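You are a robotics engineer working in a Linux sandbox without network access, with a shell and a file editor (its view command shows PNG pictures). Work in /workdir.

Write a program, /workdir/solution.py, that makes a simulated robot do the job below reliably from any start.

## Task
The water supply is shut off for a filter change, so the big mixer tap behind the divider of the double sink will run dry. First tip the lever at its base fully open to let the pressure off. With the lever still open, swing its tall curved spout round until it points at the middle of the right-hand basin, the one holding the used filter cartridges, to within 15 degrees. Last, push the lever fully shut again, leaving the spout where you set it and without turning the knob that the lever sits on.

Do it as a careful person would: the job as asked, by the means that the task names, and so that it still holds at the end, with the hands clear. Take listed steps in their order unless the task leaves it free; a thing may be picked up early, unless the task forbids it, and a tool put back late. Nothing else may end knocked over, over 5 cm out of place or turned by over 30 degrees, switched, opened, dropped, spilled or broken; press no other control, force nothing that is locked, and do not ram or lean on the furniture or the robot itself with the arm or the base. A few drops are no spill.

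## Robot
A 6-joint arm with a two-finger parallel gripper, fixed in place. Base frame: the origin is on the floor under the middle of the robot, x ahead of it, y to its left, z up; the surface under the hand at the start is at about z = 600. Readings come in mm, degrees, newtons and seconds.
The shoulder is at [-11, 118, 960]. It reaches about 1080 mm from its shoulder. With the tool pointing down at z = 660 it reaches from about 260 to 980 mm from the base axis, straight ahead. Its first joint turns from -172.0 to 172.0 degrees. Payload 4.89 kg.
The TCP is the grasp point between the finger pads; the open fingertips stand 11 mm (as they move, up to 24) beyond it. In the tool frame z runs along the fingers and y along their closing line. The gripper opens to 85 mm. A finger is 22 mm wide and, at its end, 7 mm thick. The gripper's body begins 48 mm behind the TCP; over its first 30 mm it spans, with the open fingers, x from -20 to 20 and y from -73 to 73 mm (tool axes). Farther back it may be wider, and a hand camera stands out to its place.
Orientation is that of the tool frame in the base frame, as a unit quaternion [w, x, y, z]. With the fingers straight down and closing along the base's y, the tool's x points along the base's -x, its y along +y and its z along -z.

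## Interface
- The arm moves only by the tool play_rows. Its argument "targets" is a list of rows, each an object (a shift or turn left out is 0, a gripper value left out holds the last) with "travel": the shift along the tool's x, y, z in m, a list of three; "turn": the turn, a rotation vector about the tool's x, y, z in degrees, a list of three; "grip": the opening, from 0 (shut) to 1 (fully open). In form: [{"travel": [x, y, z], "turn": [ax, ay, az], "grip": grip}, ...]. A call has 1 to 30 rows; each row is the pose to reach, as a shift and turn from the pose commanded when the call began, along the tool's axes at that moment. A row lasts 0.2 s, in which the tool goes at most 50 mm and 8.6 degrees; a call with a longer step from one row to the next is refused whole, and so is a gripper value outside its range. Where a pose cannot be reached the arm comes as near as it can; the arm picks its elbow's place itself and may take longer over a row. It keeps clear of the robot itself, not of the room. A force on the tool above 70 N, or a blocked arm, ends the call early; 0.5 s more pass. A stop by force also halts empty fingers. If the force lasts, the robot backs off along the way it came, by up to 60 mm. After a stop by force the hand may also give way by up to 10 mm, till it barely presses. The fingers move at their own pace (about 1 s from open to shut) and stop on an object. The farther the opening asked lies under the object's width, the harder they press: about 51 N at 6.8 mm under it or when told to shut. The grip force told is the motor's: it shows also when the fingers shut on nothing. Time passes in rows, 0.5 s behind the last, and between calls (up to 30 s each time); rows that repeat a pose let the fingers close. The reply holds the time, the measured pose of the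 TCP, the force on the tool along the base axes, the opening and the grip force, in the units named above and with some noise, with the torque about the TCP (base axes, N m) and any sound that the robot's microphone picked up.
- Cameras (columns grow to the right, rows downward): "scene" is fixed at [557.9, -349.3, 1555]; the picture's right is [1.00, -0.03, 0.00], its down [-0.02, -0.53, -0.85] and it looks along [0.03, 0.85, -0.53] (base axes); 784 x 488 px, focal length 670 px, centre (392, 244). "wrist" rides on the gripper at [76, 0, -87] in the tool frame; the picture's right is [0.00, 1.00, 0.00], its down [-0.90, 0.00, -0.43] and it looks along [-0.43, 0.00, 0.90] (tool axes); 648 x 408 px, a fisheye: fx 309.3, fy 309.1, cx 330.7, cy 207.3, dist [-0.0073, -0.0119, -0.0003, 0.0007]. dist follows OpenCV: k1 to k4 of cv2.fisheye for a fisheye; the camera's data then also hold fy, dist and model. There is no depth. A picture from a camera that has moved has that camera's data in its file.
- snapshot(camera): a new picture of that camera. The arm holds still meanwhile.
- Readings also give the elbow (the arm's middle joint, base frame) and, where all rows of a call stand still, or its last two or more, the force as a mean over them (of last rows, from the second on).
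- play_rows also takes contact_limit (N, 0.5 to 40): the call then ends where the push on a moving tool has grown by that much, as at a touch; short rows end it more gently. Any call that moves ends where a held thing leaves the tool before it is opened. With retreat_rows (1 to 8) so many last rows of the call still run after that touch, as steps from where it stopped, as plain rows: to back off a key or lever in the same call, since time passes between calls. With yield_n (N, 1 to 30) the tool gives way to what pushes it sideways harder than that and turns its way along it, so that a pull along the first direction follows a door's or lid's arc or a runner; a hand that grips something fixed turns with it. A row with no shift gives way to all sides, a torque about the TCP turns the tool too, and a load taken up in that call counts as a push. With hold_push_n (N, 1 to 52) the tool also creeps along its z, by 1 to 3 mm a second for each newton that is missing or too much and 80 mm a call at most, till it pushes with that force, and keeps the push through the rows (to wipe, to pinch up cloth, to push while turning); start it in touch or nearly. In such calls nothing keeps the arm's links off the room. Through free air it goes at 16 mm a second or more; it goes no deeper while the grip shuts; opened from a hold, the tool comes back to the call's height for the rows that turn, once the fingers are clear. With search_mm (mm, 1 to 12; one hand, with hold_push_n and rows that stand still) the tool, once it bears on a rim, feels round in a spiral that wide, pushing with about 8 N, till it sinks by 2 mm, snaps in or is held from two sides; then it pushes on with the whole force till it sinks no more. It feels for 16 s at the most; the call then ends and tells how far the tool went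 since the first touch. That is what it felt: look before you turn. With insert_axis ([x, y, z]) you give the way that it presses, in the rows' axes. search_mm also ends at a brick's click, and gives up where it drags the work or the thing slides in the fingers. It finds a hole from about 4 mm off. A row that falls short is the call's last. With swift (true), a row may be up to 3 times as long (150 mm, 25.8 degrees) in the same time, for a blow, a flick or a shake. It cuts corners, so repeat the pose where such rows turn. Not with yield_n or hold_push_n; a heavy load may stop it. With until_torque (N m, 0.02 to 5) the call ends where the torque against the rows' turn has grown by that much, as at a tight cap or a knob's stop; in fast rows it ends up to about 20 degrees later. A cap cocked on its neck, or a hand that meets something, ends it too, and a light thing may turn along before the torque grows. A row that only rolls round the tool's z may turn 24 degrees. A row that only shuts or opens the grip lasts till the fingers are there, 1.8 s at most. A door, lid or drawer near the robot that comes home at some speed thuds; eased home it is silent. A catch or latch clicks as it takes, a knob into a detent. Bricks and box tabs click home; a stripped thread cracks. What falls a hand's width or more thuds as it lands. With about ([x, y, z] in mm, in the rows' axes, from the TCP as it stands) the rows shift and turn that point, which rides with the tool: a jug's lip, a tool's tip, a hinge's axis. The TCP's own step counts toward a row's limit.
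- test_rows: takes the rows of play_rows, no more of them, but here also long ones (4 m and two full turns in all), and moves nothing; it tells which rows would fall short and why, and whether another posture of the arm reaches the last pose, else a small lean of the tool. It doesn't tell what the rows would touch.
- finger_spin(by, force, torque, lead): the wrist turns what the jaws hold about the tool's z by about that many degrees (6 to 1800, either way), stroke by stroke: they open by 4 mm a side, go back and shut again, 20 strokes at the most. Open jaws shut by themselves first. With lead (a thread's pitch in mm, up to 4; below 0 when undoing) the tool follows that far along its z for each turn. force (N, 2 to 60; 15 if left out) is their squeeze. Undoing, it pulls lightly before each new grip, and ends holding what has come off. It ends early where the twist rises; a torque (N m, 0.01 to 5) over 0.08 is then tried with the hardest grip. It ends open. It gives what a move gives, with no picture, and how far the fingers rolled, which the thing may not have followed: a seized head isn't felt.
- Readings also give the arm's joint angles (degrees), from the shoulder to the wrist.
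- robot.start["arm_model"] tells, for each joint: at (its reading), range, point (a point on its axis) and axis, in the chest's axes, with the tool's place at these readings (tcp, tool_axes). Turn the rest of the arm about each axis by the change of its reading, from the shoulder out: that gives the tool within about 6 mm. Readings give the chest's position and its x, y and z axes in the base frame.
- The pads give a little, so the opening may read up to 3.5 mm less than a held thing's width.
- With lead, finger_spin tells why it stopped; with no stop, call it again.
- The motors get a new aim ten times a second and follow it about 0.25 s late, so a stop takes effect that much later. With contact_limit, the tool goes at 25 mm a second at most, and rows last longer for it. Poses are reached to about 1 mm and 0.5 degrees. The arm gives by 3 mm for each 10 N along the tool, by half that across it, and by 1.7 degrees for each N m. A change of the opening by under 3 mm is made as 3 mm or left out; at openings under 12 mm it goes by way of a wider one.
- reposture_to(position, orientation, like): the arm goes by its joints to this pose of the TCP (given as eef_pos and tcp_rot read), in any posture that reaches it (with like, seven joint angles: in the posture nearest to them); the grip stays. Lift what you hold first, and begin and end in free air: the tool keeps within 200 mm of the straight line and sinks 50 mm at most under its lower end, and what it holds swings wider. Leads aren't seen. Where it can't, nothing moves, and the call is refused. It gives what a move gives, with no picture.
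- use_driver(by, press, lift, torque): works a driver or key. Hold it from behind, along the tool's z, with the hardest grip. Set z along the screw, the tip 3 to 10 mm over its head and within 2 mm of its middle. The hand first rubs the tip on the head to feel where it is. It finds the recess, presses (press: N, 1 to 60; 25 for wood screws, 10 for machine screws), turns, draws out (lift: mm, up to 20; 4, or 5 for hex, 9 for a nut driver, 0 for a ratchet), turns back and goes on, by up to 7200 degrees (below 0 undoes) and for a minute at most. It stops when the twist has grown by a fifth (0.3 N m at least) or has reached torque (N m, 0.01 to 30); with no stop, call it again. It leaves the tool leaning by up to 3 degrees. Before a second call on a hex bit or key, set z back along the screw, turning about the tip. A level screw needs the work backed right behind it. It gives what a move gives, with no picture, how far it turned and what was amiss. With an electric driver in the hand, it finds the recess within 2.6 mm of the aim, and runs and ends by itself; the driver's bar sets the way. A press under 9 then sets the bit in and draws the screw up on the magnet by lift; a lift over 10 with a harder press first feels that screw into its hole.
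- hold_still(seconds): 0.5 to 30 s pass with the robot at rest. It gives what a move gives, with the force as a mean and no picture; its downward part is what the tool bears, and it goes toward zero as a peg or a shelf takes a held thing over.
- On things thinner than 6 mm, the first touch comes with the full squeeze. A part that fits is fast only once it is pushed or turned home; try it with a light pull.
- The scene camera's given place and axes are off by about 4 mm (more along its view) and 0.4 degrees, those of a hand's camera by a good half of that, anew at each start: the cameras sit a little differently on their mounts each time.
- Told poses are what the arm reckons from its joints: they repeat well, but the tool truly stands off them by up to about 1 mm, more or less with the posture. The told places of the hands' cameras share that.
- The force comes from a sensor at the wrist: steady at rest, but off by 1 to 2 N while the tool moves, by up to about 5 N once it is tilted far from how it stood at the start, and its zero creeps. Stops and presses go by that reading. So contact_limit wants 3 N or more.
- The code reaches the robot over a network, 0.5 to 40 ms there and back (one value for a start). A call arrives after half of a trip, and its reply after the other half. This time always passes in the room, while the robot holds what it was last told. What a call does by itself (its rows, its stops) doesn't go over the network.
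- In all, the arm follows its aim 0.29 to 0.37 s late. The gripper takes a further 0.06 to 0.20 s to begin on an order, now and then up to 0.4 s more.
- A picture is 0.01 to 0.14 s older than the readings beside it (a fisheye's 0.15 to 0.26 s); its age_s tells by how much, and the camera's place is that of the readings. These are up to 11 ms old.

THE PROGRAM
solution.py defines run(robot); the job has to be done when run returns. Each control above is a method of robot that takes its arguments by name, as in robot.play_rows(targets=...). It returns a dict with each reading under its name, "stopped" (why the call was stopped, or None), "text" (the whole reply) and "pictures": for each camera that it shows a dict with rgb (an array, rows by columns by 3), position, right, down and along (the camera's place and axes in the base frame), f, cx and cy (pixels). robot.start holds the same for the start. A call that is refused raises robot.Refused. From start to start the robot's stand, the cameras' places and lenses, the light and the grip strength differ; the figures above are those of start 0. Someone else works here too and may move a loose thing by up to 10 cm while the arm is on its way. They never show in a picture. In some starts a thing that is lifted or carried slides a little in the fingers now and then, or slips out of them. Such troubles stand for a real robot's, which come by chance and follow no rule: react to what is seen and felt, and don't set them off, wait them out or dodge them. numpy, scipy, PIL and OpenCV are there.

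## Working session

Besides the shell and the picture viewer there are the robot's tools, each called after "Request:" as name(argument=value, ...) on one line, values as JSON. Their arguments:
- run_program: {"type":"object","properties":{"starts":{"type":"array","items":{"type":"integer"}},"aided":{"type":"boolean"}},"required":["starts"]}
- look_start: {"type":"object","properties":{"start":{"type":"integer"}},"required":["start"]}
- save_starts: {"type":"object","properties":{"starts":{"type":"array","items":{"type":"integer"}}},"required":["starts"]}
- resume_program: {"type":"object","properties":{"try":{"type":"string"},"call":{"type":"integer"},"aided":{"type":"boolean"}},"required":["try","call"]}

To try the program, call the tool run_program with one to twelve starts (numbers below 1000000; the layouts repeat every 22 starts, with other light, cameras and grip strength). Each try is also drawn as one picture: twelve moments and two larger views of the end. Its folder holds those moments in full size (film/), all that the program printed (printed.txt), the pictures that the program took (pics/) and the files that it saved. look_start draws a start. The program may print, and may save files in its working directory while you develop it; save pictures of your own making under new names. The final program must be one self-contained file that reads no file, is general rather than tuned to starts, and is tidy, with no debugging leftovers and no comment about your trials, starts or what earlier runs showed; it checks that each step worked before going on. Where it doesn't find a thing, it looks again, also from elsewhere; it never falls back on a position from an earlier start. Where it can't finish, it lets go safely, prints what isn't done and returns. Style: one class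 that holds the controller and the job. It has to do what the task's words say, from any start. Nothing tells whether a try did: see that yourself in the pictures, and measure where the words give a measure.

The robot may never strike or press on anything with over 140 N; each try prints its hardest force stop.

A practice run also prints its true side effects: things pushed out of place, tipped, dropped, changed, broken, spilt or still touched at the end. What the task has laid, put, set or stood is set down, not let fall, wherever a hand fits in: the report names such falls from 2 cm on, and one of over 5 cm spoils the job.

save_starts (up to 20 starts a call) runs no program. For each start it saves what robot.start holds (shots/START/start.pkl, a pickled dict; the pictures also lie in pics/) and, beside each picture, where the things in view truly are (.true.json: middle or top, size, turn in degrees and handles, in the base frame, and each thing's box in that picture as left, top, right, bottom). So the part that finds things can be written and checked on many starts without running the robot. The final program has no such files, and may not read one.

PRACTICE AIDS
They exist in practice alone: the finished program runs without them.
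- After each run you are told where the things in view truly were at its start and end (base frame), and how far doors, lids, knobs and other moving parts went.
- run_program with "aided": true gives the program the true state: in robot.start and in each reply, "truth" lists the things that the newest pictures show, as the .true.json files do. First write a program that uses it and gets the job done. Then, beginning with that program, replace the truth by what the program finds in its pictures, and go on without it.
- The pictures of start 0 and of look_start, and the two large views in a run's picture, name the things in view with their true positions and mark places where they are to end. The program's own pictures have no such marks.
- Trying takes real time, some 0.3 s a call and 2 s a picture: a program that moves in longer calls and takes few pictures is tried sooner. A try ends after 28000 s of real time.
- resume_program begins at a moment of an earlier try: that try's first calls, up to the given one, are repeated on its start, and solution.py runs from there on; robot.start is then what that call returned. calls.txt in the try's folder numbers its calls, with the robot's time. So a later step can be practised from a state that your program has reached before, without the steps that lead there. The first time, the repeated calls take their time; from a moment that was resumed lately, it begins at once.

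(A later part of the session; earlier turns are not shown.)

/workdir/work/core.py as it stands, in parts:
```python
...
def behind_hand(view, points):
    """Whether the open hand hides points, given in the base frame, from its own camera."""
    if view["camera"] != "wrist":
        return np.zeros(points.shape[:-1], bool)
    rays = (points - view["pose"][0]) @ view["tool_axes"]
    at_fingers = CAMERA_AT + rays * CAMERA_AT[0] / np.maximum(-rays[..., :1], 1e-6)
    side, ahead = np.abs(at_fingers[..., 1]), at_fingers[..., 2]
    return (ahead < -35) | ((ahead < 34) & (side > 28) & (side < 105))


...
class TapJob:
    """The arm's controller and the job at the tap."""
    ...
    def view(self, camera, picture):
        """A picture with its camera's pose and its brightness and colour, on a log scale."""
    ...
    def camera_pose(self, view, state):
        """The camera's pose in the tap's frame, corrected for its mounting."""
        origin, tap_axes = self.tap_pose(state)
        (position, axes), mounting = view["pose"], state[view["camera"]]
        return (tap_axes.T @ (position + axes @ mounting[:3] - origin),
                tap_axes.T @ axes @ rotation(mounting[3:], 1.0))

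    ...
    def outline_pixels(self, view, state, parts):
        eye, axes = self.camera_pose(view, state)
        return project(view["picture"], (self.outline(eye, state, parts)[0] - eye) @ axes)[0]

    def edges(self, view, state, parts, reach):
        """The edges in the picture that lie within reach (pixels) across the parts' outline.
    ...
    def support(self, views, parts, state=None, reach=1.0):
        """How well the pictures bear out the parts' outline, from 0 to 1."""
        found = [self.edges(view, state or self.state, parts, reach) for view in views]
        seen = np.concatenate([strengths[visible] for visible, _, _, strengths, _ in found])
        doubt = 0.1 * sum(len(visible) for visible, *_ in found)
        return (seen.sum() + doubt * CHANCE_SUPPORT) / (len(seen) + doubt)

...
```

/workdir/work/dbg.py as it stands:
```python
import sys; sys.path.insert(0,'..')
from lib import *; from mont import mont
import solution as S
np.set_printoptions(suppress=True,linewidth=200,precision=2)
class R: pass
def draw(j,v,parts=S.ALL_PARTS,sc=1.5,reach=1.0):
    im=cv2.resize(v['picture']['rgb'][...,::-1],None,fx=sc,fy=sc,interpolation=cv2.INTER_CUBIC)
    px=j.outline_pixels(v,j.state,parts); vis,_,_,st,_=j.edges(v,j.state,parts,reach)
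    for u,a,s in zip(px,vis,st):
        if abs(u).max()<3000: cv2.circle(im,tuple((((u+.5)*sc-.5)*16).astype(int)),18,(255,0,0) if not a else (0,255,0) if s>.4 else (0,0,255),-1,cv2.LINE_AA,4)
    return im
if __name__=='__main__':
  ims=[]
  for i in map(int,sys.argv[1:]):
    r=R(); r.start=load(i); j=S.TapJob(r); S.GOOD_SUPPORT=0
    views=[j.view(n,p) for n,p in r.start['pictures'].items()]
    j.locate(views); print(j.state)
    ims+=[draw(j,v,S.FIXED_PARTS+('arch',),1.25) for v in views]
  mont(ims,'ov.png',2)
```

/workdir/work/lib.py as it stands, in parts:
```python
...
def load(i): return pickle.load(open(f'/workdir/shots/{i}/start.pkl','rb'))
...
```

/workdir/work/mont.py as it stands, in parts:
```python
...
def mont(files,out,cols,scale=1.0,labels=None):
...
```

Request:
run_program(starts=[0,1,2], aided=true)

```text
start 0: the program ran to its end; ended at 208 s after 148 calls; force stops 0; side effects: none; picture: runs/007_start0/film.png
truly, at the start (base frame, mm): mixer lever middle [781.0, 303.0, 876.0], turned to 0.0 degrees (shut 0.0, open 28.0); mixer spout middle [718.0, 363.0, 1089.0], turned to 0.0 degrees (shut 0.0, open 80.0)
truly, at the end (base frame, mm): mixer lever middle [763.0, 291.0, 872.0], turned to 28.0 degrees (shut 0.0, open 28.0); mixer spout middle [789.0, 284.0, 1089.0], turned to 78.4 degrees (shut 0.0, open 80.0); mixer heat knob middle [756.0, 326.0, 846.0], turned to -0.0 degrees (shut 0.0, open 96.0); dish cloth middle [662.0, 254.0, 745.0], its own corners [[595.0, 239.0, 755.0], [678.0, 317.0, 754.0], [710.0, 286.0, 657.0], [636.0, 201.0, 657.0]], 25% lying open; old scouring sponge middle [867.0, 320.0, 811.0]; used sediment cartridge middle [641.0, 76.0, 729.0], turned -44.0 degrees; used granular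 carbon cartridge middle [702.0, 60.0, 726.0], turned -45.0 degrees; used carbon block cartridge middle [772.0, 44.0, 725.0], turned -35.0 degrees; used sediment cartridge middle [748.0, -20.0, 727.0], turned -45.0 degrees; sink strainer middle [764.0, 215.0, 591.0], turned -45.0 degrees; sink strainer middle [509.0, 403.0, 591.0], turned -45.0 degrees; drinking tap lever middle [999.0, 138.0, 832.0], turned to 0.0 degrees (shut 0.0, open 90.0)
truly, parts that move: mixer lever turns from 0 (shut) to 28 (open) degrees: 0 at the start, 0 to 28 on the way, 28 at the end; mixer spout turns from 0 (shut) to 80 (open) degrees: 0 at the start, 0 to 78.4 on the way, 78.4 at the end; mixer heat knob turns from 0 (shut) to 96 (open) degrees: -0 at the start, -0 to 1.6 on the way, -0 at the end; drinking tap lever turns from 0 (shut) to 90 (open) degrees: 0 at the start, 0 to 0 on the way, 0 at the end
] [-0.11 -0.06  0.24] 10.1
[ 104.7]   turn 12.0 come 8.2 push 4.2 [-5.3 -0.1  1.6] [ 0.01 -0.02  0.21] 10.1
[ 105.6]   turn 13.0 come 9.3 push 4.7 [-5.6 -0.8  1.6] [-0.11 -0.1   0.25] 10.1
[ 106.4]   turn 14.0 come 10.4 push 2.6 [-3.8  0.3  2.1] [-0.02  0.    0.2 ] 10.1
[ 107.3]   turn 15.0 come 11.3 push 3.7 [-4.6 -0.8  2.4] [-0.01  0.07  0.28] 10.1
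[ 108.2]   turn 16.0 come 12.2 push 4.4 [-5.6 -0.6  2.7] [-0.03  0.03  0.29] 10.1
[ 109.0]   turn 17.0 come 13.2 push 3.8 [-5.1  0.   2.2] [-0.19  0.08  0.23] 10.1
[ 110.5]   turn 14.2 come 11.2 push 4.1 [-6.   1.1  1.9] [-0.46  0.03  0.31] 10.1
[ 113.5] gap 38.1 37.4
[ 125.7] lever [22.24] knob [41.03] 0.59 2
[ 138.7] gap 0 10.1
[ 138.7] hold True 10.1 50.8 [-4.5  2.4  2.7] None
[ 139.8]   turn 3.0 come 2.9 push -1.9 [-3.2  0.5  2.4] [-0.23 -0.08  0.31] 10.1
[ 140.7]   turn 4.0 come 4.1 push -1.3 [-3.3  1.9  2.7] [-0.32 -0.14  0.1 ] 10.1
[ 141.5]   turn 5.0 come 5.2 push -0.1 [-2.1  1.6  3.6] [-0.22 -0.03  0.17] 10.1
[ 142.4]   turn 6.0 come 6.2 push -0.2 [-2.1  1.7  3.3] [-0.08 -0.04  0.21] 10.1
[ 143.3]   turn 7.0 come 6.7 push 1.5 [-0.5  2.5  3.3] [-0.5   0.28  0.51] 10.1
[ 144.1]   turn 8.0 come 6.7 push 4.8 [2.3 3.4 4.9] [-0.65  0.56  0.57] 10.1
[ 145.0]   turn 9.0 come 6.7 push 7.2 [5.2 3.1 4.7] [-0.86  0.47  0.83] 10.1
[ 145.9]   turn 10.0 come 6.9 push 13.1 [9.7 6.2 7.4] [-1.07  0.56  0.91] 10.5
[ 147.3]   turn 7.9 come 6.9 push 3.6 [1.3 3.1 4.2] [-0.71  0.19  0.51] 10.1
[ 150.3] gap 38.1 37.4
[ 162.5] lever [30.57] knob [41.06] 0.54 2
[ 166.0] spout [-32.11] 0.46 1
[ 168.9] spout [-41.99] 0.62 2
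[ 179.8] gap 0 24.6
[ 179.8] hold True 24.6 51.3 [-0.2  0.2  0.3] None
[ 181.5]   turn 2.0 come 1.9 push 0.2 [-0.2  0.2  1.7] [ 0.03  0.41 -0.05] 24.6
[ 183.2]   turn 4.0 come 3.9 push 0.9 [0.8 1.  0.6] [-0.07  0.55 -0.07] 24.6
[ 184.9]   turn 19.0 come 18.8 push 1.4 [-2.6  0.5 -0.1] [-0.08  0.14  0.05] 24.6
[ 186.5]   turn 34.0 come 33.8 push 2.7 [-2.9  1.2 -0.5] [-0.01  0.03  0.32] 24.6
[ 188.2]   turn 49.0 come 48.9 push 4.2 [-4.9  0.6  1. ] [0.01 0.05 0.33] 24.6
[ 189.9]   turn 64.0 come 63.6 push 2.6 [-2.4  1.  -1.3] [ 0.24 -0.03 -0.02] 24.6
[ 191.6]   turn 78.1 come 78.0 push 4.8 [-5.  -0.9  0.7] [0.02 0.   0.35] 24.6
[ 192.4]   turn 78.0 come 78.1 push 4.7 [-4.9 -0.7  1.6] [-0.16  0.13  0.39] 24.6
[ 194.8] gap 52.6 53.0
[ 201.4] spout [37.52] 0.63 1
[ 207.8] lever [18.74] knob [34.67] 0.59 2
Stopped: the lever did not stay open. Not done: swing the spout, shut the lever, check the result.
[ 207.8] end

start 1: the program ran to its end; ended at 155 s after 111 calls; force stops 0; side effects: none; picture: runs/007_start1/film.png
truly, at the start (base frame, mm): mixer lever middle [710.0, 303.0, 876.0], turned to 0.0 degrees (shut 0.0, open 28.0); mixer spout middle [647.0, 363.0, 1089.0], turned to 0.0 degrees (shut 0.0, open 80.0)
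truly, at the end (base frame, mm): mixer lever middle [692.0, 291.0, 873.0], turned to 28.0 degrees (shut 0.0, open 28.0); mixer spout middle [718.0, 284.0, 1089.0], turned to 78.3 degrees (shut 0.0, open 80.0); mixer heat knob middle [685.0, 326.0, 846.0], turned to 0.8 degrees (shut 0.0, open 96.0); dish cloth middle [592.0, 254.0, 745.0], its own corners [[524.0, 239.0, 755.0], [607.0, 317.0, 754.0], [639.0, 286.0, 657.0], [566.0, 201.0, 657.0]], 25% lying open; old scouring sponge middle [796.0, 319.0, 811.0]; used sediment cartridge middle [570.0, 76.0, 729.0], turned -44.0 degrees; used granular carbon cartridge middle [631.0, 60.0, 726.0], turned -45.0 degrees; used carbon block cartridge middle [701.0, 44.0, 725.0], turned -35.0 degrees; used sediment cartridge middle [677.0, -20.0, 727.0], turned -45.0 degrees; sink strainer middle [438.0, 403.0, 591.0], turned -45.0 degrees; drinking tap lever middle [928.0, 138.0, 832.0], turned to 0.0 degrees (shut 0.0, open 90.0)
truly, parts that move: mixer lever turns from 0 (shut) to 28 (open) degrees: 0 at the start, 0 to 28 on the way, 28 at the end; mixer spout turns from 0 (shut) to 80 (open) degrees: 0 at the start, -0.9 to 78.3 on the way, 78.3 at the end; mixer heat knob turns from 0 (shut) to 96 (open) degrees: -0 at the start, -0 to 1.7 on the way, 0.8 at the end; drinking tap lever turns from 0 (shut) to 90 (open) degrees: 0 at the start, 0 to 0 on the way, 0 at the end
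2.5 [-2.5 -1.3  0.6] [-0.24  0.01  0.1 ] 9.6
[  55.4]   turn 25.0 come 25.0 push -3.2 [-2.5 -3.1  0.6] [-0.26 -0.05  0.21] 9.6
[  56.3]   turn 26.0 come 26.4 push -2.3 [-1.8 -2.8  1. ] [-0.28  0.06  0.22] 9.6
[  57.2]   turn 27.0 come 27.2 push -2.7 [-3.1 -0.8  0.8] [-0.32 -0.01  0.12] 9.6
[  58.0]   turn 28.0 come 27.8 push -2.7 [-2.1 -3.5  0.9] [-0.28  0.05  0.09] 9.6
[  58.9]   turn 29.0 come 28.2 push 1.4 [ 1.6 -2.8  2.7] [-0.38  0.22  0.41] 9.6
[  59.8]   turn 30.0 come 28.2 push 1.5 [ 1.7 -3.   3.1] [-0.63  0.22  0.57] 10.0
[  60.6]   turn 31.0 come 28.5 push 6.0 [ 6.2 -1.3  3. ] [-0.88  0.31  0.67] 10.0
[  61.5]   turn 32.0 come 28.6 push 9.1 [7.9 1.6 4.8] [-1.    0.31  0.82] 10.3
[  62.4]   turn 33.0 come 28.8 push 12.1 [11.2  1.   5.7] [-1.08  0.45  0.83] 10.8
[  63.8]   turn 29.8 come 28.6 push 2.7 [ 1.8 -0.5  3.6] [-0.83 -0.36  0.07] 10.0
[  66.3] gap 38.0 37.9
[  78.2] lever [22.52] knob [38.04] 0.54 2
[  91.0] gap 0 9.6
[  91.0] hold True 9.6 51.8 [-0.1 -2.5 -0.2] None
[  92.1]   turn 3.0 come 2.6 push -0.8 [ 0.  -2.  -0.1] [-0.22 -0.04  0.14] 9.6
[  92.9]   turn 4.0 come 2.9 push 1.8 [ 2.7 -1.7  0.3] [-0.33  0.2   0.42] 9.6
[  93.8]   turn 5.0 come 2.9 push 4.5 [ 5.9 -1.9  0.5] [-0.46  0.36  0.6 ] 9.6
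[  94.7]   turn 6.0 come 2.8 push 9.2 [9.4 0.8 2.4] [-0.65  0.56  0.75] 10.0
[  95.5]   turn 7.0 come 2.9 push 13.6 [14.   1.7  2.6] [-0.82  0.57  0.78] 10.0
[  97.0]   turn 3.9 come 2.8 push -0.8 [ 0.4 -2.7 -0.3] [-0.32 -0.12 -0.02] 9.6
[  99.5] gap 37.6 37.2
[ 111.4] lever [24.86] knob [39.8] 0.56 2
[ 114.9] spout [-43.32] 0.62 1
[ 126.2] gap 0 24.4
[ 126.2] hold True 24.4 51.4 [-0.2 -0.2  0.3] None
[ 127.9]   turn 2.0 come 1.8 push 1.1 [-0.8  1.1  0.1] [-0.02  0.37 -0.05] 24.4
[ 129.6]   turn 4.0 come 3.8 push 1.5 [-1.4  1.4  0.3] [ 0.09 -0.14  0.19] 24.4
[ 131.2]   turn 19.0 come 18.7 push 2.0 [-3.1  1.  -0.2] [ 0.03 -0.12  0.22] 24.4
[ 132.9]   turn 34.0 come 33.8 push 2.0 [-3.6 -0.1 -0.9] [-0.03  0.11  0.33] 24.4
[ 134.6]   turn 49.0 come 48.9 push 1.4 [-4.2 -2.9 -1.6] [ 0.19 -0.08  0.27] 24.4
[ 136.2]   turn 64.0 come 63.9 push 2.4 [-3.8 -2.7 -2.2] [ 0.   -0.03  0.27] 24.4
[ 137.9]   turn 79.0 come 78.9 push 1.7 [-2.3 -3.8 -2.8] [ 0.27 -0.01  0.34] 24.4
[ 138.8]   turn 78.9 come 79.0 push 1.6 [-2.2 -3.8 -2.8] [ 0.24 -0.09  0.2 ] 24.4
[ 141.7] gap 52.4 52.0
[ 148.4] spout [36.05] 0.63 1
[ 154.6] lever [18.96] knob [34.85] 0.52 2
Stopped: the lever did not stay open. Not done: swing the spout, shut the lever, check the result.
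[ 154.6] end

start 2: the program ran to its end; ended at 164 s after 116 calls; force stops 0; side effects: none; picture: runs/007_start2/film.png
truly, at the start (base frame, mm): mixer lever middle [303.0, -781.0, 876.0], turned to 0.0 degrees (shut 0.0, open 28.0); mixer spout middle [363.0, -718.0, 1089.0], turned to 0.0 degrees (shut 0.0, open 80.0)
truly, at the end (base frame, mm): mixer lever middle [292.0, -762.0, 874.0], turned to 28.0 degrees (shut 0.0, open 28.0); mixer spout middle [283.0, -789.0, 1089.0], turned to 78.6 degrees (shut 0.0, open 80.0); cream cleaner bottle cap middle [54.0, -1060.0, 1026.0], turned -143.0 degrees; dish soap bottle cap middle [112.0, -1080.0, 1036.0], turned -141.0 degrees; foam can cap middle [15.0, -1016.0, 943.0], turned -159.0 degrees; mixer heat knob middle [326.0, -756.0, 846.0], turned to 2.7 degrees (shut 0.0, open 96.0); foam cleaner can middle [15.0, -1016.0, 865.0], turned -159.0 degrees; cream cleaner bottle middle [54.0, -1060.0, 911.0], turned -143.0 degrees; drinking tap lever middle [138.0, -999.0, 832.0], turned to 0.0 degrees (shut 0.0, open 90.0)
truly, parts that move: mixer lever turns from 0 (shut) to 28 (open) degrees: 0 at the start, 0 to 28 on the way, 28 at the end; mixer spout turns from 0 (shut) to 80 (open) degrees: 0 at the start, -1.2 to 78.6 on the way, 78.6 at the end; mixer heat knob turns from 0 (shut) to 96 (open) degrees: -0 at the start, -0 to 3.1 on the way, 2.7 at the end; drinking tap lever turns from 0 (shut) to 90 (open) degrees: 0 at the start, 0 to 0 on the way, 0 at the end
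 turn 4.0 come 3.2 push 4.0 [ 0.8 -4.3 -0.4] [-0.02 -0.11  0.15] 9.6
[  79.5]   turn 5.0 come 3.1 push 8.1 [ 1.1 -8.5  0.9] [ 0.27 -0.02  0.66] 9.6
[  80.3]   turn 6.0 come 3.1 push 12.1 [  1.9 -12.5   1.6] [0.37 0.25 0.76] 9.6
[  81.7]   turn 4.1 come 3.0 push 4.0 [ 0.3 -4.6 -0.5] [-0.03 -0.06  0.21] 9.6
[  84.1] gap 37.6 37.2
[  95.7] lever [23.4] knob [41.45] 0.53 2
[ 108.1] gap 0 9.6
[ 108.1] hold True 9.6 55.7 [-2.6 -0.4 -0.3] None
[ 109.1]   turn 3.0 come 2.5 push 1.9 [-0.7 -2.6 -0.2] [ 0.   -0.1   0.32] 9.6
[ 109.9]   turn 4.0 come 2.7 push 3.9 [-1.8 -5.5 -0.4] [ 0.1  -0.04  0.48] 9.6
[ 110.7]   turn 5.0 come 2.8 push 9.9 [ 1.9 -9.8  2.3] [0.32 0.28 0.69] 9.6
[ 111.5]   turn 6.0 come 2.8 push 13.4 [  2.8 -13.6   1.8] [0.35 0.46 0.82] 9.9
[ 112.9]   turn 3.8 come 2.8 push 4.4 [-0.9 -5.8 -0.8] [-0.11 -0.14  0.35] 9.6
[ 115.6] gap 37.6 37.2
[ 127.1] lever [24.39] knob [42.81] 0.54 2
[ 130.4] spout [-43.86] 0.64 1
[ 141.2] gap 0 24.5
[ 141.2] hold True 24.5 55.8 [-0.9  0.5  0.2] None
[ 142.8]   turn 2.0 come 1.8 push 1.7 [ 1.7  0.9 -0.3] [ 0.12 -0.12  0.17] 24.5
[ 144.5]   turn 4.0 come 3.9 push 1.3 [ 1.2  1.5 -0.2] [ 0.02 -0.21  0.15] 24.5
[ 146.1]   turn 19.0 come 18.7 push 0.5 [-0.3  2.4 -0.9] [-0.48 -0.38  0.13] 24.5
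[ 147.7]   turn 34.0 come 33.8 push 2.2 [ 0.7  2.8 -1. ] [-0.09 -0.36  0.5 ] 24.5
[ 149.3]   turn 49.0 come 48.8 push 3.3 [ 0.5  3.9 -1.2] [ 0.13 -0.43  0.55] 24.5
[ 150.9]   turn 64.0 come 63.6 push 2.4 [-1.5  3.4 -0.5] [-0.02 -0.6   0.25] 24.5
[ 152.5]   turn 79.0 come 78.7 push 3.3 [-1.4  3.6  0.2] [ 0.24 -0.34  0.4 ] 24.5
[ 154.1]   turn 80.1 come 79.9 push 4.7 [-0.9  4.9  0.2] [ 0.02 -0.38  0.52] 24.5
[ 154.9]   turn 79.9 come 80.0 push 3.3 [-1.3  3.5  0. ] [ 0.16 -0.34  0.54] 24.5
[ 157.4] gap 52.5 53.3
[ 164.4] SHORT [ 172.57 -591.47 1067.83] [ 103.5 -742.5 1190.4] clock: 164.4
eef_pos: [103.5, -742.5, 1190.4]
tcp_rot: [0.415, 0.102, 0.903, -0.046]
wrist_force: [-2.1, -0.9, -2.2]
torque: [0.03, -0.46, 0.11]
finger_gap: 85.2
grasp_force: 0.0
joint angles: [-111.7, 30.2, 0.0, 54.1, 74.0, 41.5, -103.4]
elbow: [-12.9, -201.0, 1326.9]
out of reach, approached as far as the arm can: row 1 (row 1: the arm would meet the robot's body; short by 34.0 mm and 6.0 degrees)
joints allow a turn about the tool's z of: [270.0, -70.0]
chest position: [0.0, 0.0, 960.1]
chest axes: [[1.0, 0.0, 0.0], [0.0, 1.0, 0.0], [0.0, 0.0, 1.0]]
Stopped: the arm fell short (out of reach). Not done: swing the spout, shut the lever, check the result.
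[ 164.4] end
```

```bash
cd /workdir; for i in 0 1 2; do grep -v ' turn ' runs/007_start$i/printed.txt | cut -c1-330 | head -32; echo; done; head -40 runs/007_start0/printed.txt | grep ' turn '; ls runs/007_start0
cat > work/vw.py <<'EOF'
import sys; sys.path.insert(0,'/workdir/work')
from lib import *; from mont import mont
import core as S
np.set_printoptions(suppress=True,linewidth=200,precision=2)
class R: pass
def job(i=0):
    r=R(); r.start=load(i); return S.TapJob(r)
def views(path):
    j=job(); V=pickle.load(open(f'/workdir/runs/{path}/views.pkl','rb')); out=[]
    for v in V:
        w=j.view(v['camera'],v['picture']); w['tool_axes']=v['tool_axes']; w['state']=v['state']; out.append(w)
    return j,out
def crop(j,v,state,parts=('lever','knob','body'),half=60,sc=4,draw=True,reach=1.0):
    c=j.outline_pixels(v,dict(state,lever=np.array([14.])),('lever',))[0]; x0,y0=int(c[0])-half,int(c[1])-half
    M=np.array([[sc,0,(-x0+.5)*sc-.5],[0,sc,(-y0+.5)*sc-.5]],float)
    im=cv2.warpAffine(np.ascontiguousarray(v['picture']['rgb'][...,::-1]),M,(2*half*sc,2*half*sc),flags=cv2.INTER_CUBIC)
    if draw:
        px=j.outline_pixels(v,state,parts); vis,_,_,st,_=j.edges(v,state,parts,reach)
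        for u,a,s in zip(px,vis,st):
            p=M@np.r_[u,1]
            cv2.circle(im,tuple((p*16).astype(int)),20,(255,0,0) if not a else (0,255,0) if s>.4 else (0,0,255),-1,cv2.LINE_AA,4)
    return im
EOF
cd work; cat mont.py; python3 - <<'EOF'
from vw import *
j,V=views('007_start0'); print(len(V))
ims=[]
for k in (2,3,4,5,len(V)-2,len(V)-1):
    st=dict(V[4]['state'],lever=np.array([0. if k<4 else 28.]),knob=np.array([42.]))
    ims.append(crop(j,V[k],st))
mont(ims,'v.png',3)
EOF
```

```text
[   0.0] locate True [799.57 364.98 789.28 224.77] [-39.99]
[  12.7] spout [-42.39] 0.45 2
[  19.2] lever [3.14] knob [44.15] 0.62 3
[  25.2] spout [-34.04] 0.51 1
[  31.5] lever [19.12] knob [41.25] 0.48 2
[  39.4] lever [-3.93] knob [41.08] 0.63 4
[  39.4] survey {'basin': array([ 41.81, 372.91, -12.37, 311.05]), 'wrist': array([-1.83, -0.57, -0.33, -0.06,  0.  , -0.07]), 'place': array([801.37, 367.37, 790.55, 225.11]), 'spout': array([-34.04]), 'lever': array([-3.93]), 'knob': array([41.08])}
[  54.9] gap 0 10.1
[  54.9] hold True 10.1 50.3 [-5.4 -5.   0.9] None
[  72.0] gap 37.8 37.4
[  84.2] lever [32.25] knob [41.53] 0.59 2
[  97.3] gap 0 10.5
[  97.3] hold True 10.5 50.7 [4.1 4.4 6.4] None
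[ 113.5] gap 38.1 37.4
[ 125.7] lever [22.24] knob [41.03] 0.59 2
[ 138.7] gap 0 10.1
[ 138.7] hold True 10.1 50.8 [-4.5  2.4  2.7] None
[ 150.3] gap 38.1 37.4
[ 162.5] lever [30.57] knob [41.06] 0.54 2
[ 166.0] spout [-32.11] 0.46 1
[ 168.9] spout [-41.99] 0.62 2
[ 179.8] gap 0 24.6
[ 179.8] hold True 24.6 51.3 [-0.2  0.2  0.3] None
[ 194.8] gap 52.6 53.0
[ 201.4] spout [37.52] 0.63 1
[ 207.8] lever [18.74] knob [34.67] 0.59 2
Stopped: the lever did not stay open. Not done: swing the spout, shut the lever, check the result.
[ 207.8] end

[   0.0] locate True [730.12 366.21 792.32 224.98] [-42.29]
[  12.5] spout [-42.33] 0.55 2
[  18.9] lever [3.07] knob [44.17] 0.6 3
[  24.9] spout [-43.06] 0.63 1
[  31.1] lever [2.81] knob [43.98] 0.64 2
[  31.1] survey {'basin': array([ 38.44, 373.82, -12.41, 311.19]), 'wrist': array([ 1.2 , -0.1 ,  0.12, -0.29, -0.13,  0.03]), 'place': array([731.76, 366.83, 791.06, 225.14]), 'spout': array([-43.06]), 'lever': array([2.81]), 'knob': array([43.98])}
[  44.5] gap 0 10.0
[  44.5] hold True 10.0 51.9 [-0.3  0.1  0. ] None
[  66.3] gap 38.0 37.9
[  78.2] lever [22.52] knob [38.04] 0.54 2
[  91.0] gap 0 9.6
[  91.0] hold True 9.6 51.8 [-0.1 -2.5 -0.2] None
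[  99.5] gap 37.6 37.2
[ 111.4] lever [24.86] knob [39.8] 0.56 2
[ 114.9] spout [-43.32] 0.62 1
[ 126.2] gap 0 24.4
[ 126.2] hold True 24.4 51.4 [-0.2 -0.2  0.3] None
[ 141.7] gap 52.4 52.0
[ 148.4] spout [36.05] 0.63 1
[ 154.6] lever [18.96] knob [34.85] 0.52 2
Stopped: the lever did not stay open. Not done: swing the spout, shut the lever, check the result.
[ 154.6] end

[   0.0] locate True [ 362.83 -801.27  792.88  135.17] [-41.91]
[  13.0] spout [-42.94] 0.59 2
[  19.2] lever [2.62] knob [44.15] 0.64 3
[  19.2] survey {'basin': array([ 40.59, 372.89, -12.31, 312.06]), 'wrist': array([-2.73, -0.23,  4.38, -0.14,  0.14,  0.05]), 'place': array([ 365.58, -802.18,  791.12,  135.15]), 'spout': array([-42.42]), 'lever': array([2.29]), 'knob': array([43.87])}
[  33.6] gap 0 9.6
[  33.6] hold True 9.6 56.0 [-2.3  1.6  0. ] None
[  53.0] gap 37.9 37.5
[  64.5] lever [22.31] knob [38.75] 0.51 2
[  76.8] gap 0 9.6
[  76.8] hold True 9.6 55.9 [-2.3 -1.1 -0.3] None
[  84.1] gap 37.6 37.2
[  95.7] lever [23.4] knob [41.45] 0.53 2
[ 108.1] gap 0 9.6
[ 108.1] hold True 9.6 55.7 [-2.6 -0.4 -0.3] None
[ 115.6] gap 37.6 37.2
[ 127.1] lever [24.39] knob [42.81] 0.54 2
[ 130.4] spout [-43.86] 0.64 1
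[ 141.2] gap 0 24.5
[ 141.2] hold True 24.5 55.8 [-0.9  0.5  0.2] None
[ 157.4] gap 52.5 53.3
[ 164.4] SHORT [ 172.57 -591.47 1067.83] [ 103.5 -742.5 1190.4] clock: 164.4
eef_pos: [103.5, -742.5, 1190.4]
tcp_rot: [0.415, 0.102, 0.903, -0.046]
wrist_force: [-2.1, -0.9, -2.2]
torque: [0.03, -0.46, 0.11]
finger_gap: 85.2
grasp_force: 0.0
joint angles: [-111.7, 30.2, 0.0, 54.1, 74.0, 41.5, -103.4]
elbow: [-12.9, -201.0, 1326.9]
out of reach, approached as far as the arm can: row 1 (row 1: the arm would meet the robot's body; short by 34.0 mm and 6.0 degrees)
chest position: [0.0, 0.0, 960.1]
chest axes: [[1.0, 0.0, 0.0], [0.0, 1.0, 0.0], [0.0, 0.0, 1.0]]

[  55.9]   turn 3.0 come 1.7 push -0.3 [-0.1 -0.3 -0.1] [-0.2   0.09  0.12] 9.8
[  57.0]   turn 6.0 come 4.7 push -2.3 [-1.7 -1.6  2.1] [-0.09  0.22  0.26] 9.8
[  58.1]   turn 9.0 come 7.5 push -0.8 [-0.9 -0.3  2. ] [-0.07  0.12  0.09] 9.8
[  59.1]   turn 12.0 come 10.3 push 0.0 [-0.7  0.5  3. ] [-0.1   0.14  0.19] 9.8
[  60.2]   turn 15.0 come 13.0 push -1.4 [-1.3 -1.   2.2] [0.   0.24 0.31] 9.8
[  61.3]   turn 18.0 come 16.3 push -0.9 [-1.1 -0.5  1.8] [-0.01  0.07  0.07] 9.8
[  62.4]   turn 21.0 come 19.3 push 1.1 [ 1.8 -1.2  1.7] [0.03 0.15 0.16] 9.8
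[  63.4]   turn 24.0 come 22.4 push 0.2 [ 0.8 -1.2  0.8] [ 0.11 -0.02  0.16] 9.8
[  64.5]   turn 27.0 come 25.2 push 0.9 [ 1.3 -1.2  1.5] [-0.01  0.13  0.15] 9.8
[  65.6]   turn 30.0 come 28.3 push 1.1 [ 1.4 -1.5  1.9] [-0.04  0.08  0.18] 9.8
[  66.4]   turn 31.0 come 28.5 push 5.4 [ 5.3 -0.4  3.6] [-0.22  0.19  0.27] 9.8
[  67.3]   turn 32.0 come 28.6 push 5.6 [ 5.6 -0.3  3.4] [-0.24  0.24  0.35] 9.8
[  68.2]   turn 33.0 come 28.6 push 11.9 [11.   2.7  4.7] [-0.57  0.45  0.56] 9.8
[  69.6]   turn 29.6 come 28.0 push 1.2 [ 2.2 -2.2  1. ] [ 0.01 -0.05 -0.06] 9.8
[  98.4]   turn 3.0 come 0.2 push 1.7 [-3.   1.5  1.4] [-0.72 -0.25 -0.01] 10.1
[  99.5]   turn 6.0 come 2.4 push 3.0 [-3.7 -1.3  2. ] [-0.2  -0.19  0.14] 10.1
[ 100.3]   turn 7.0 come 3.6 push 3.6 [-4.9  0.9  1.2] [-0.26 -0.14  0.09] 10.1
[ 101.2]   turn 8.0 come 4.3 push 2.3 [-3.9  0.7  2.6] [-0.05  0.    0.3 ] 10.1
[ 102.1]   turn 9.0 come 5.4 push 2.8 [-3.6 -1.5  3. ] [ 0.06 -0.02  0.19] 10.1
[ 103.0]   turn 10.0 come 6.5 push 3.1 [-4.4  0.3  2.2] [-0.04  0.06  0.2 ] 10.1
[ 103.8]   turn 11.0 come 7.1 push 4.0 [-5.2 -0.3  2.2] [-0.11 -0.06  0.24] 10.1
[ 104.7]   turn 12.0 come 8.2 push 4.2 [-5.3 -0.1  1.6] [ 0.01 -0.02  0.21] 10.1
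[ 105.6]   turn 13.0 come 9.3 push 4.7 [-5.6 -0.8  1.6] [-0.11 -0.1   0.25] 10.1
[ 106.4]   turn 14.0 come 10.4 push 2.6 [-3.8  0.3  2.1] [-0.02  0.    0.2 ] 10.1
[ 107.3]   turn 15.0 come 11.3 push 3.7 [-4.6 -0.8  2.4] [-0.01  0.07  0.28] 10.1
[ 108.2]   turn 16.0 come 12.2 push 4.4 [-5.6 -0.6  2.7] [-0.03  0.03  0.29] 10.1
[ 109.0]   turn 17.0 come 13.2 push 3.8 [-5.1  0.   2.2] [-0.19  0.08  0.23] 10.1
calls.txt
film
film.png
pics
printed.txt
solution.py
views.pkl
import sys,cv2,numpy as np
def mont(files,out,cols,scale=1.0,labels=None):
    ims=[cv2.imread(f) if isinstance(f,str) else f for f in files]
    ims=[cv2.resize(i,None,fx=scale,fy=scale,interpolation=cv2.INTER_AREA if scale<1 else cv2.INTER_CUBIC) for i in ims]
    h=max(i.shape[0] for i in ims); w=max(i.shape[1] for i in ims)
    rows=(len(ims)+cols-1)//cols
    M=np.zeros((rows*h,cols*w,3),np.uint8)
    for k,i in enumerate(ims):
        r,c=divmod(k,cols); M[r*h:r*h+i.shape[0],c*w:c*w+i.shape[1]]=i
        if labels is not None: cv2.putText(M,str(labels[k]),(c*w+5,r*h+20),0,0.7,(0,255,255),2)
    cv2.imwrite(out,M)
20
```

View /workdir/work/v.png

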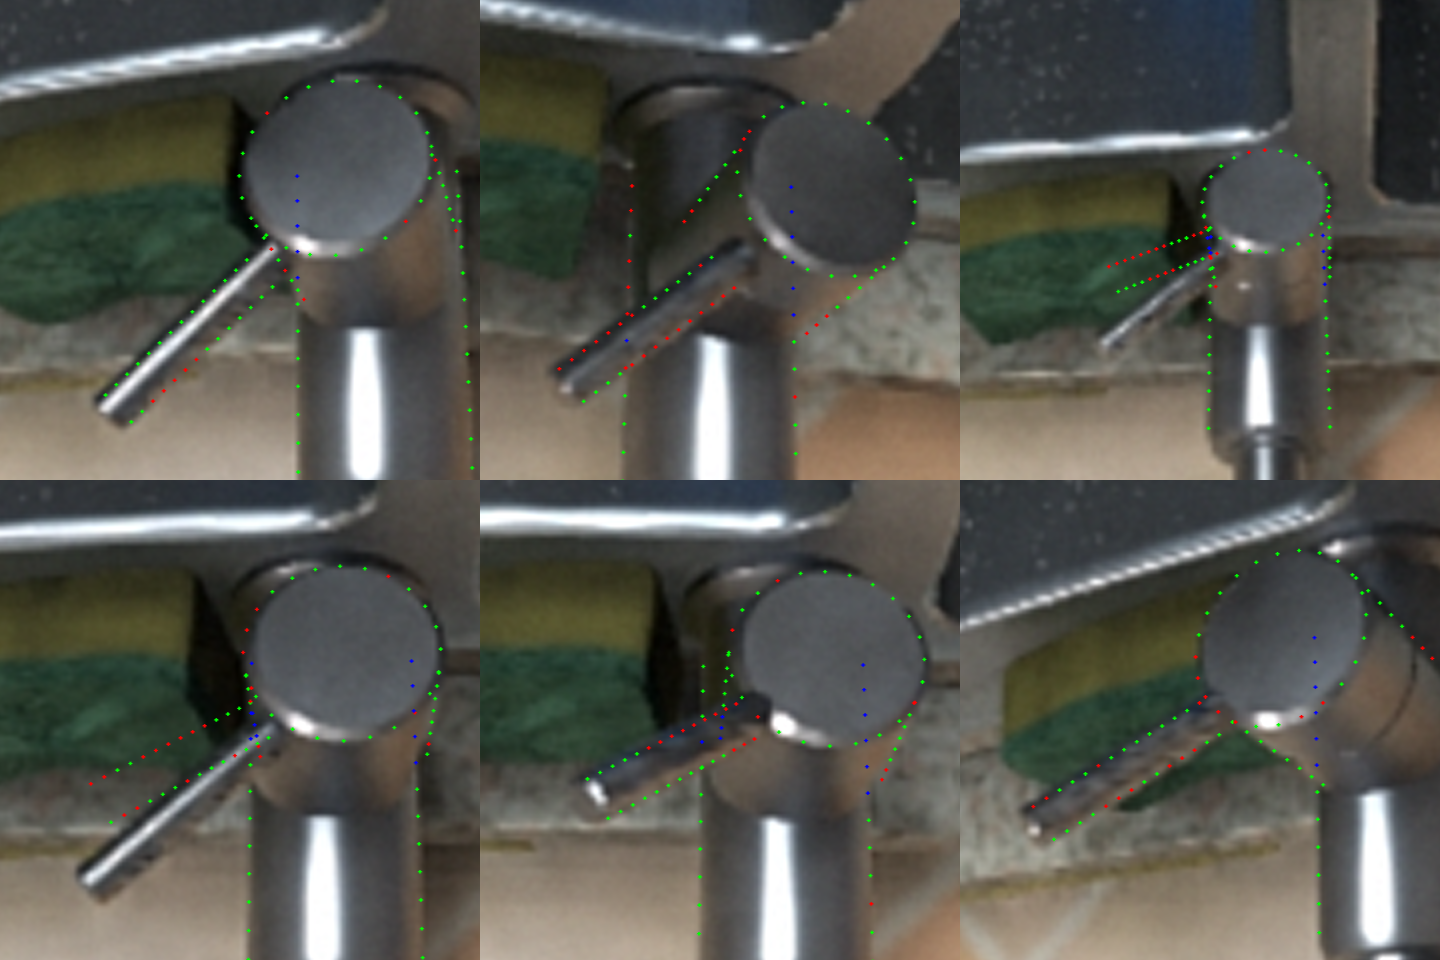

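```bash
cd /workdir/work; python3 - <<'EOF'
from vw import *
from dbg import draw
j,V=views('007_start0'); print(len(V))
ims=[]
for k in (0,1,16,17):
    j.state=dict(V[4]['state'],spout=np.array([-42.2 if k<17 else 36.2]),lever=np.array([0. if k<4 else 28.]),knob=np.array([42.]))
    ims.append(draw(j,V[k],sc=1.4))
mont(ims,'v.png',2)
EOF
```

```text
20
```

View /workdir/work/v.png

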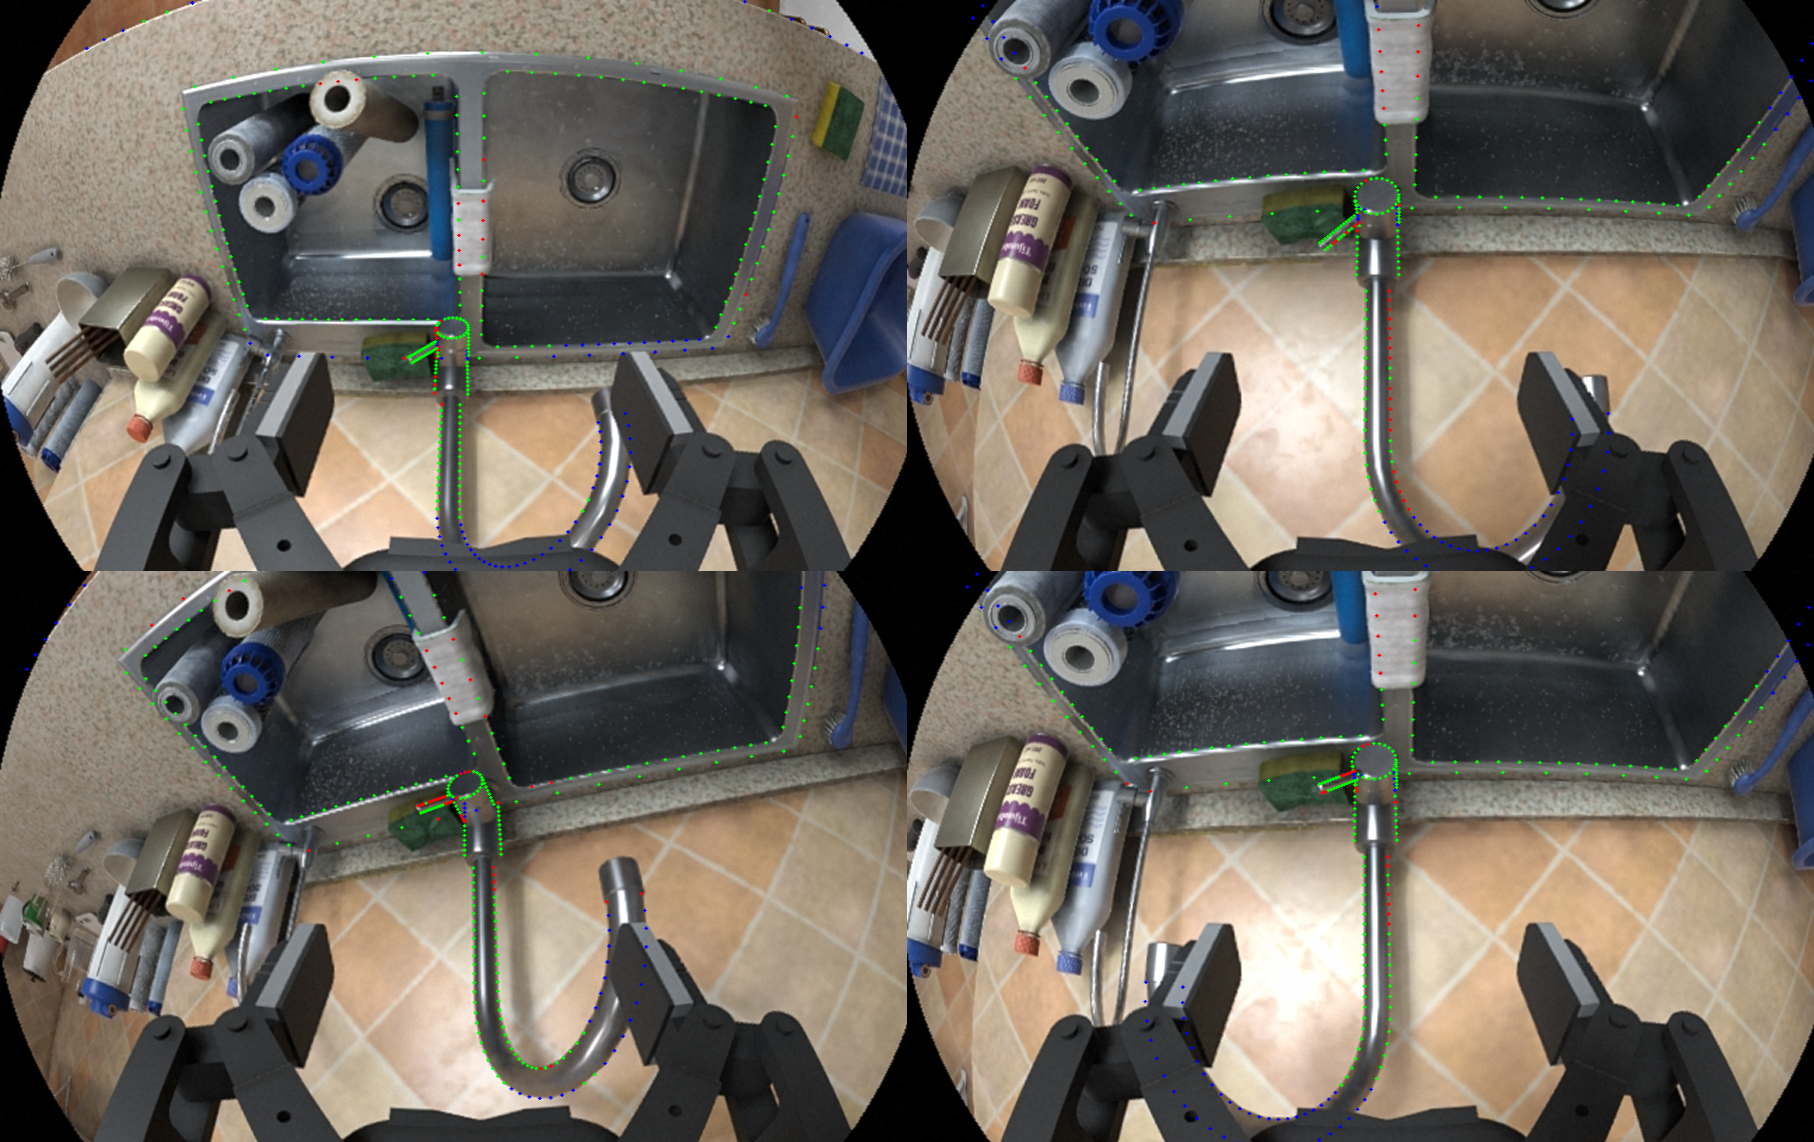

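```bash
cd /workdir/work; cat > t_lev.py <<'EOF'
from vw import *
for run in ['007_start0','007_start1','007_start2']:
    j,V=views(run); st=V[-1]['state']; print(run,len(V))
    for k,v in enumerate(V):
        eye=j.camera_pose(v,st)[0]
        if eye[2]>300: continue
        out=[]
        T=np.arange(-6,36,1.)
        s=[j.support([v],('lever',),dict(st,lever=np.array([t]),knob=np.array([42.])),1.0) for t in T]
        t0=0. if T[np.argmax(s)]<14 else 28.
        K=np.arange(30,55,.5)
        s2=[j.support([v],('lever',),dict(st,lever=np.array([t0]),knob=np.array([a])),1.0) for a in K]
        print(k,eye.round(),'tip',T[np.argmax(s)],round(max(s),2),'s0 %.2f s28 %.2f'%(s[6],s[34]),'knob',K[np.argmax(s2)],round(max(s2),2), ''.join(str(int(x*10)) for x in s))
EOF
python3 t_lev.py
```

```text
007_start0 20
1 [404. -20. 289.] tip -1.0 0.63 s0 0.60 s28 0.27 knob 42.5 0.61 443456655221233443344444332343322224443333
2 [297. -48. 175.] tip -1.0 0.64 s0 0.64 s28 0.28 knob 41.5 0.66 223466665444333444343333444333444422223433
3 [288.  92. 174.] tip 11.0 0.5 s0 0.25 s28 0.26 knob 43.5 0.61 222111234444444445544433333333222222333333
4 [401. -17. 290.] tip -1.0 0.62 s0 0.60 s28 0.27 knob 42.5 0.64 543456555332233444344444322333332223333323
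5 [300.  -3. 175.] tip -2.0 0.68 s0 0.68 s28 0.45 knob 42.5 0.68 234566654544332334434334444444444443333333
6 [270. 134. 175.] tip 24.0 0.71 s0 0.30 s28 0.67 knob 42.0 0.67 212222233333333344445555555666766666655544
7 [301.  -3. 150.] tip -1.0 0.72 s0 0.59 s28 0.50 knob 42.5 0.72 355577556654533222223433234445444545443433
8 [270. 134. 150.] tip -6.0 0.6 s0 0.55 s28 0.33 knob 41.5 0.59 655555555434333333444455555553434333212222
9 [301.  -3. 176.] tip 26.0 0.57 s0 0.31 s28 0.32 knob 43.5 0.61 122233333322222222333323343444455532244454
10 [270. 133. 175.] tip 32.0 0.75 s0 0.39 s28 0.70 knob 42.0 0.7 333333333444444545555555555555666677777666
11 [301.  -3. 175.] tip 15.0 0.47 s0 0.25 s28 0.43 knob 47.0 0.49 222222222222222233333443343344334343332343
12 [269. 134. 175.] tip 27.0 0.66 s0 0.39 s28 0.55 knob 41.0 0.76 333334334544455445445555545555666656555544
13 [301.  -3. 174.] tip 27.0 0.58 s0 0.27 s28 0.54 knob 42.0 0.54 221222223323322333223323433443324554333443
14 [270. 134. 176.] tip 33.0 0.67 s0 0.34 s28 0.51 knob 40.5 0.68 222323323332333333333333444444454555666665
15 [400. -18. 290.] tip 27.0 0.58 s0 0.32 s28 0.55 knob 42.5 0.6 333333333232222233444432323343344554345454
17 [401. -18. 290.] tip 25.0 0.61 s0 0.34 s28 0.54 knob 42.5 0.59 222223332322332223344433333334464554334445
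18 [300.  27. 174.] tip 35.0 0.61 s0 0.26 s28 0.38 knob 39.5 0.65 122222222222332222222222333333354431123566
19 [ 279. -113.  176.] tip 27.0 0.6 s0 0.27 s28 0.47 knob 42.5 0.62 322222222322222333331344333323344644443322
007_start1 15
1 [401. -23. 291.] tip 0.0 0.65 s0 0.65 s28 0.36 knob 42.0 0.65 223556665433333322222333332222224334433222
2 [296. -50. 173.] tip -1.0 0.75 s0 0.73 s28 0.38 knob 42.5 0.75 323567765333333444344344444433334432234332
3 [287.  90. 175.] tip 9.0 0.55 s0 0.44 s28 0.33 knob 40.5 0.6 333323444344444554445555444322223333222222
4 [399. -21. 290.] tip 1.0 0.62 s0 0.62 s28 0.37 knob 42.5 0.62 222566665454432222222322222222223333332222
5 [295. -54. 175.] tip 0.0 0.74 s0 0.74 s28 0.28 knob 42.0 0.74 223467775333334443333344443334444323243223
6 [286.  86. 176.] tip 9.0 0.56 s0 0.23 s28 0.21 knob 43.5 0.55 333222223334444544444443443433322222222222
7 [295. -54. 175.] tip 28.0 0.61 s0 0.29 s28 0.61 knob 42.0 0.61 222222222223333222233332233322223565433322
8 [285.  85. 176.] tip 35.0 0.59 s0 0.32 s28 0.25 knob 39.5 0.62 222222323223332222222333334333333223224555
9 [295. -54. 176.] tip 26.0 0.65 s0 0.22 s28 0.50 knob 43.0 0.62 233222221222333322223222333243246654333333
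10 [285.  86. 176.] tip 32.0 0.68 s0 0.33 s28 0.37 knob 40.5 0.61 222223333333323333333333333221222234566666
11 [399. -21. 289.] tip 34.0 0.55 s0 0.42 s28 0.40 knob 39.0 0.61 223444433233333333333322233443333443354454
12 [399. -22. 291.] tip 35.0 0.52 s0 0.35 s28 0.24 knob 34.0 0.52 211122333333343433333323343334334422223345
13 [299.  14. 175.] tip 34.0 0.56 s0 0.27 s28 0.15 knob 39.0 0.56 232232233332222232222222223444544311223555
14 [ 272. -123.  175.] tip 27.0 0.62 s0 0.31 s28 0.50 knob 43.5 0.65 222233323233222233323333223212235654343332
007_start2 11
1 [399. -16. 291.] tip -3.0 0.64 s0 0.61 s28 0.32 knob 43.0 0.65 333666664222333433334443322333322234333323
2 [295. -51. 175.] tip -1.0 0.75 s0 0.74 s28 0.36 knob 42.5 0.77 134677765544334332333344443333334332343322
3 [286.  86. 175.] tip 5.0 0.5 s0 0.40 s28 0.38 knob 43.5 0.61 433223444445444444443334333332333333332112
4 [292. -46. 173.] tip 27.0 0.52 s0 0.21 s28 0.47 knob 43.0 0.52 222222222222222332222222244443324543333233
5 [281.  91. 174.] tip 35.0 0.67 s0 0.25 s28 0.10 knob 40.0 0.62 111112212222222223222233333333322101245666
6 [292. -46. 174.] tip 23.0 0.51 s0 0.27 s28 0.37 knob 45.0 0.59 222222222222233332112233344335553233233443
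7 [280.  91. 173.] tip 28.0 0.62 s0 0.30 s28 0.62 knob 42.5 0.64 333333333333222121111112234455565665454332
8 [293. -47. 173.] tip 34.0 0.55 s0 0.26 s28 0.32 knob 37.5 0.51 221122222332223221233444322345443333233453
9 [280.  91. 174.] tip 22.0 0.58 s0 0.21 s28 0.36 knob 43.0 0.65 111222222223333444334444555555554332222111
10 [396. -17. 288.] tip 30.0 0.58 s0 0.36 s28 0.49 knob 47.5 0.54 323222334433343333333333344543433345555454
```

```bash
cd /workdir/work; python3 - <<'EOF'
from vw import *
ims=[]
for run,ks in (('007_start2',(2,3,4,5,7,9)),('007_start1',(2,3,7,8,13,14))):
  j,V=views(run)
  for n,k in enumerate(ks):
    st=dict(V[-1]['state'],lever=np.array([0. if n<2 else 28.]),knob=np.array([42.]))
    ims.append(crop(j,V[k],st,half=55,sc=4))
mont(ims,'v.png',4)
EOF
```

```text
(no output)
```

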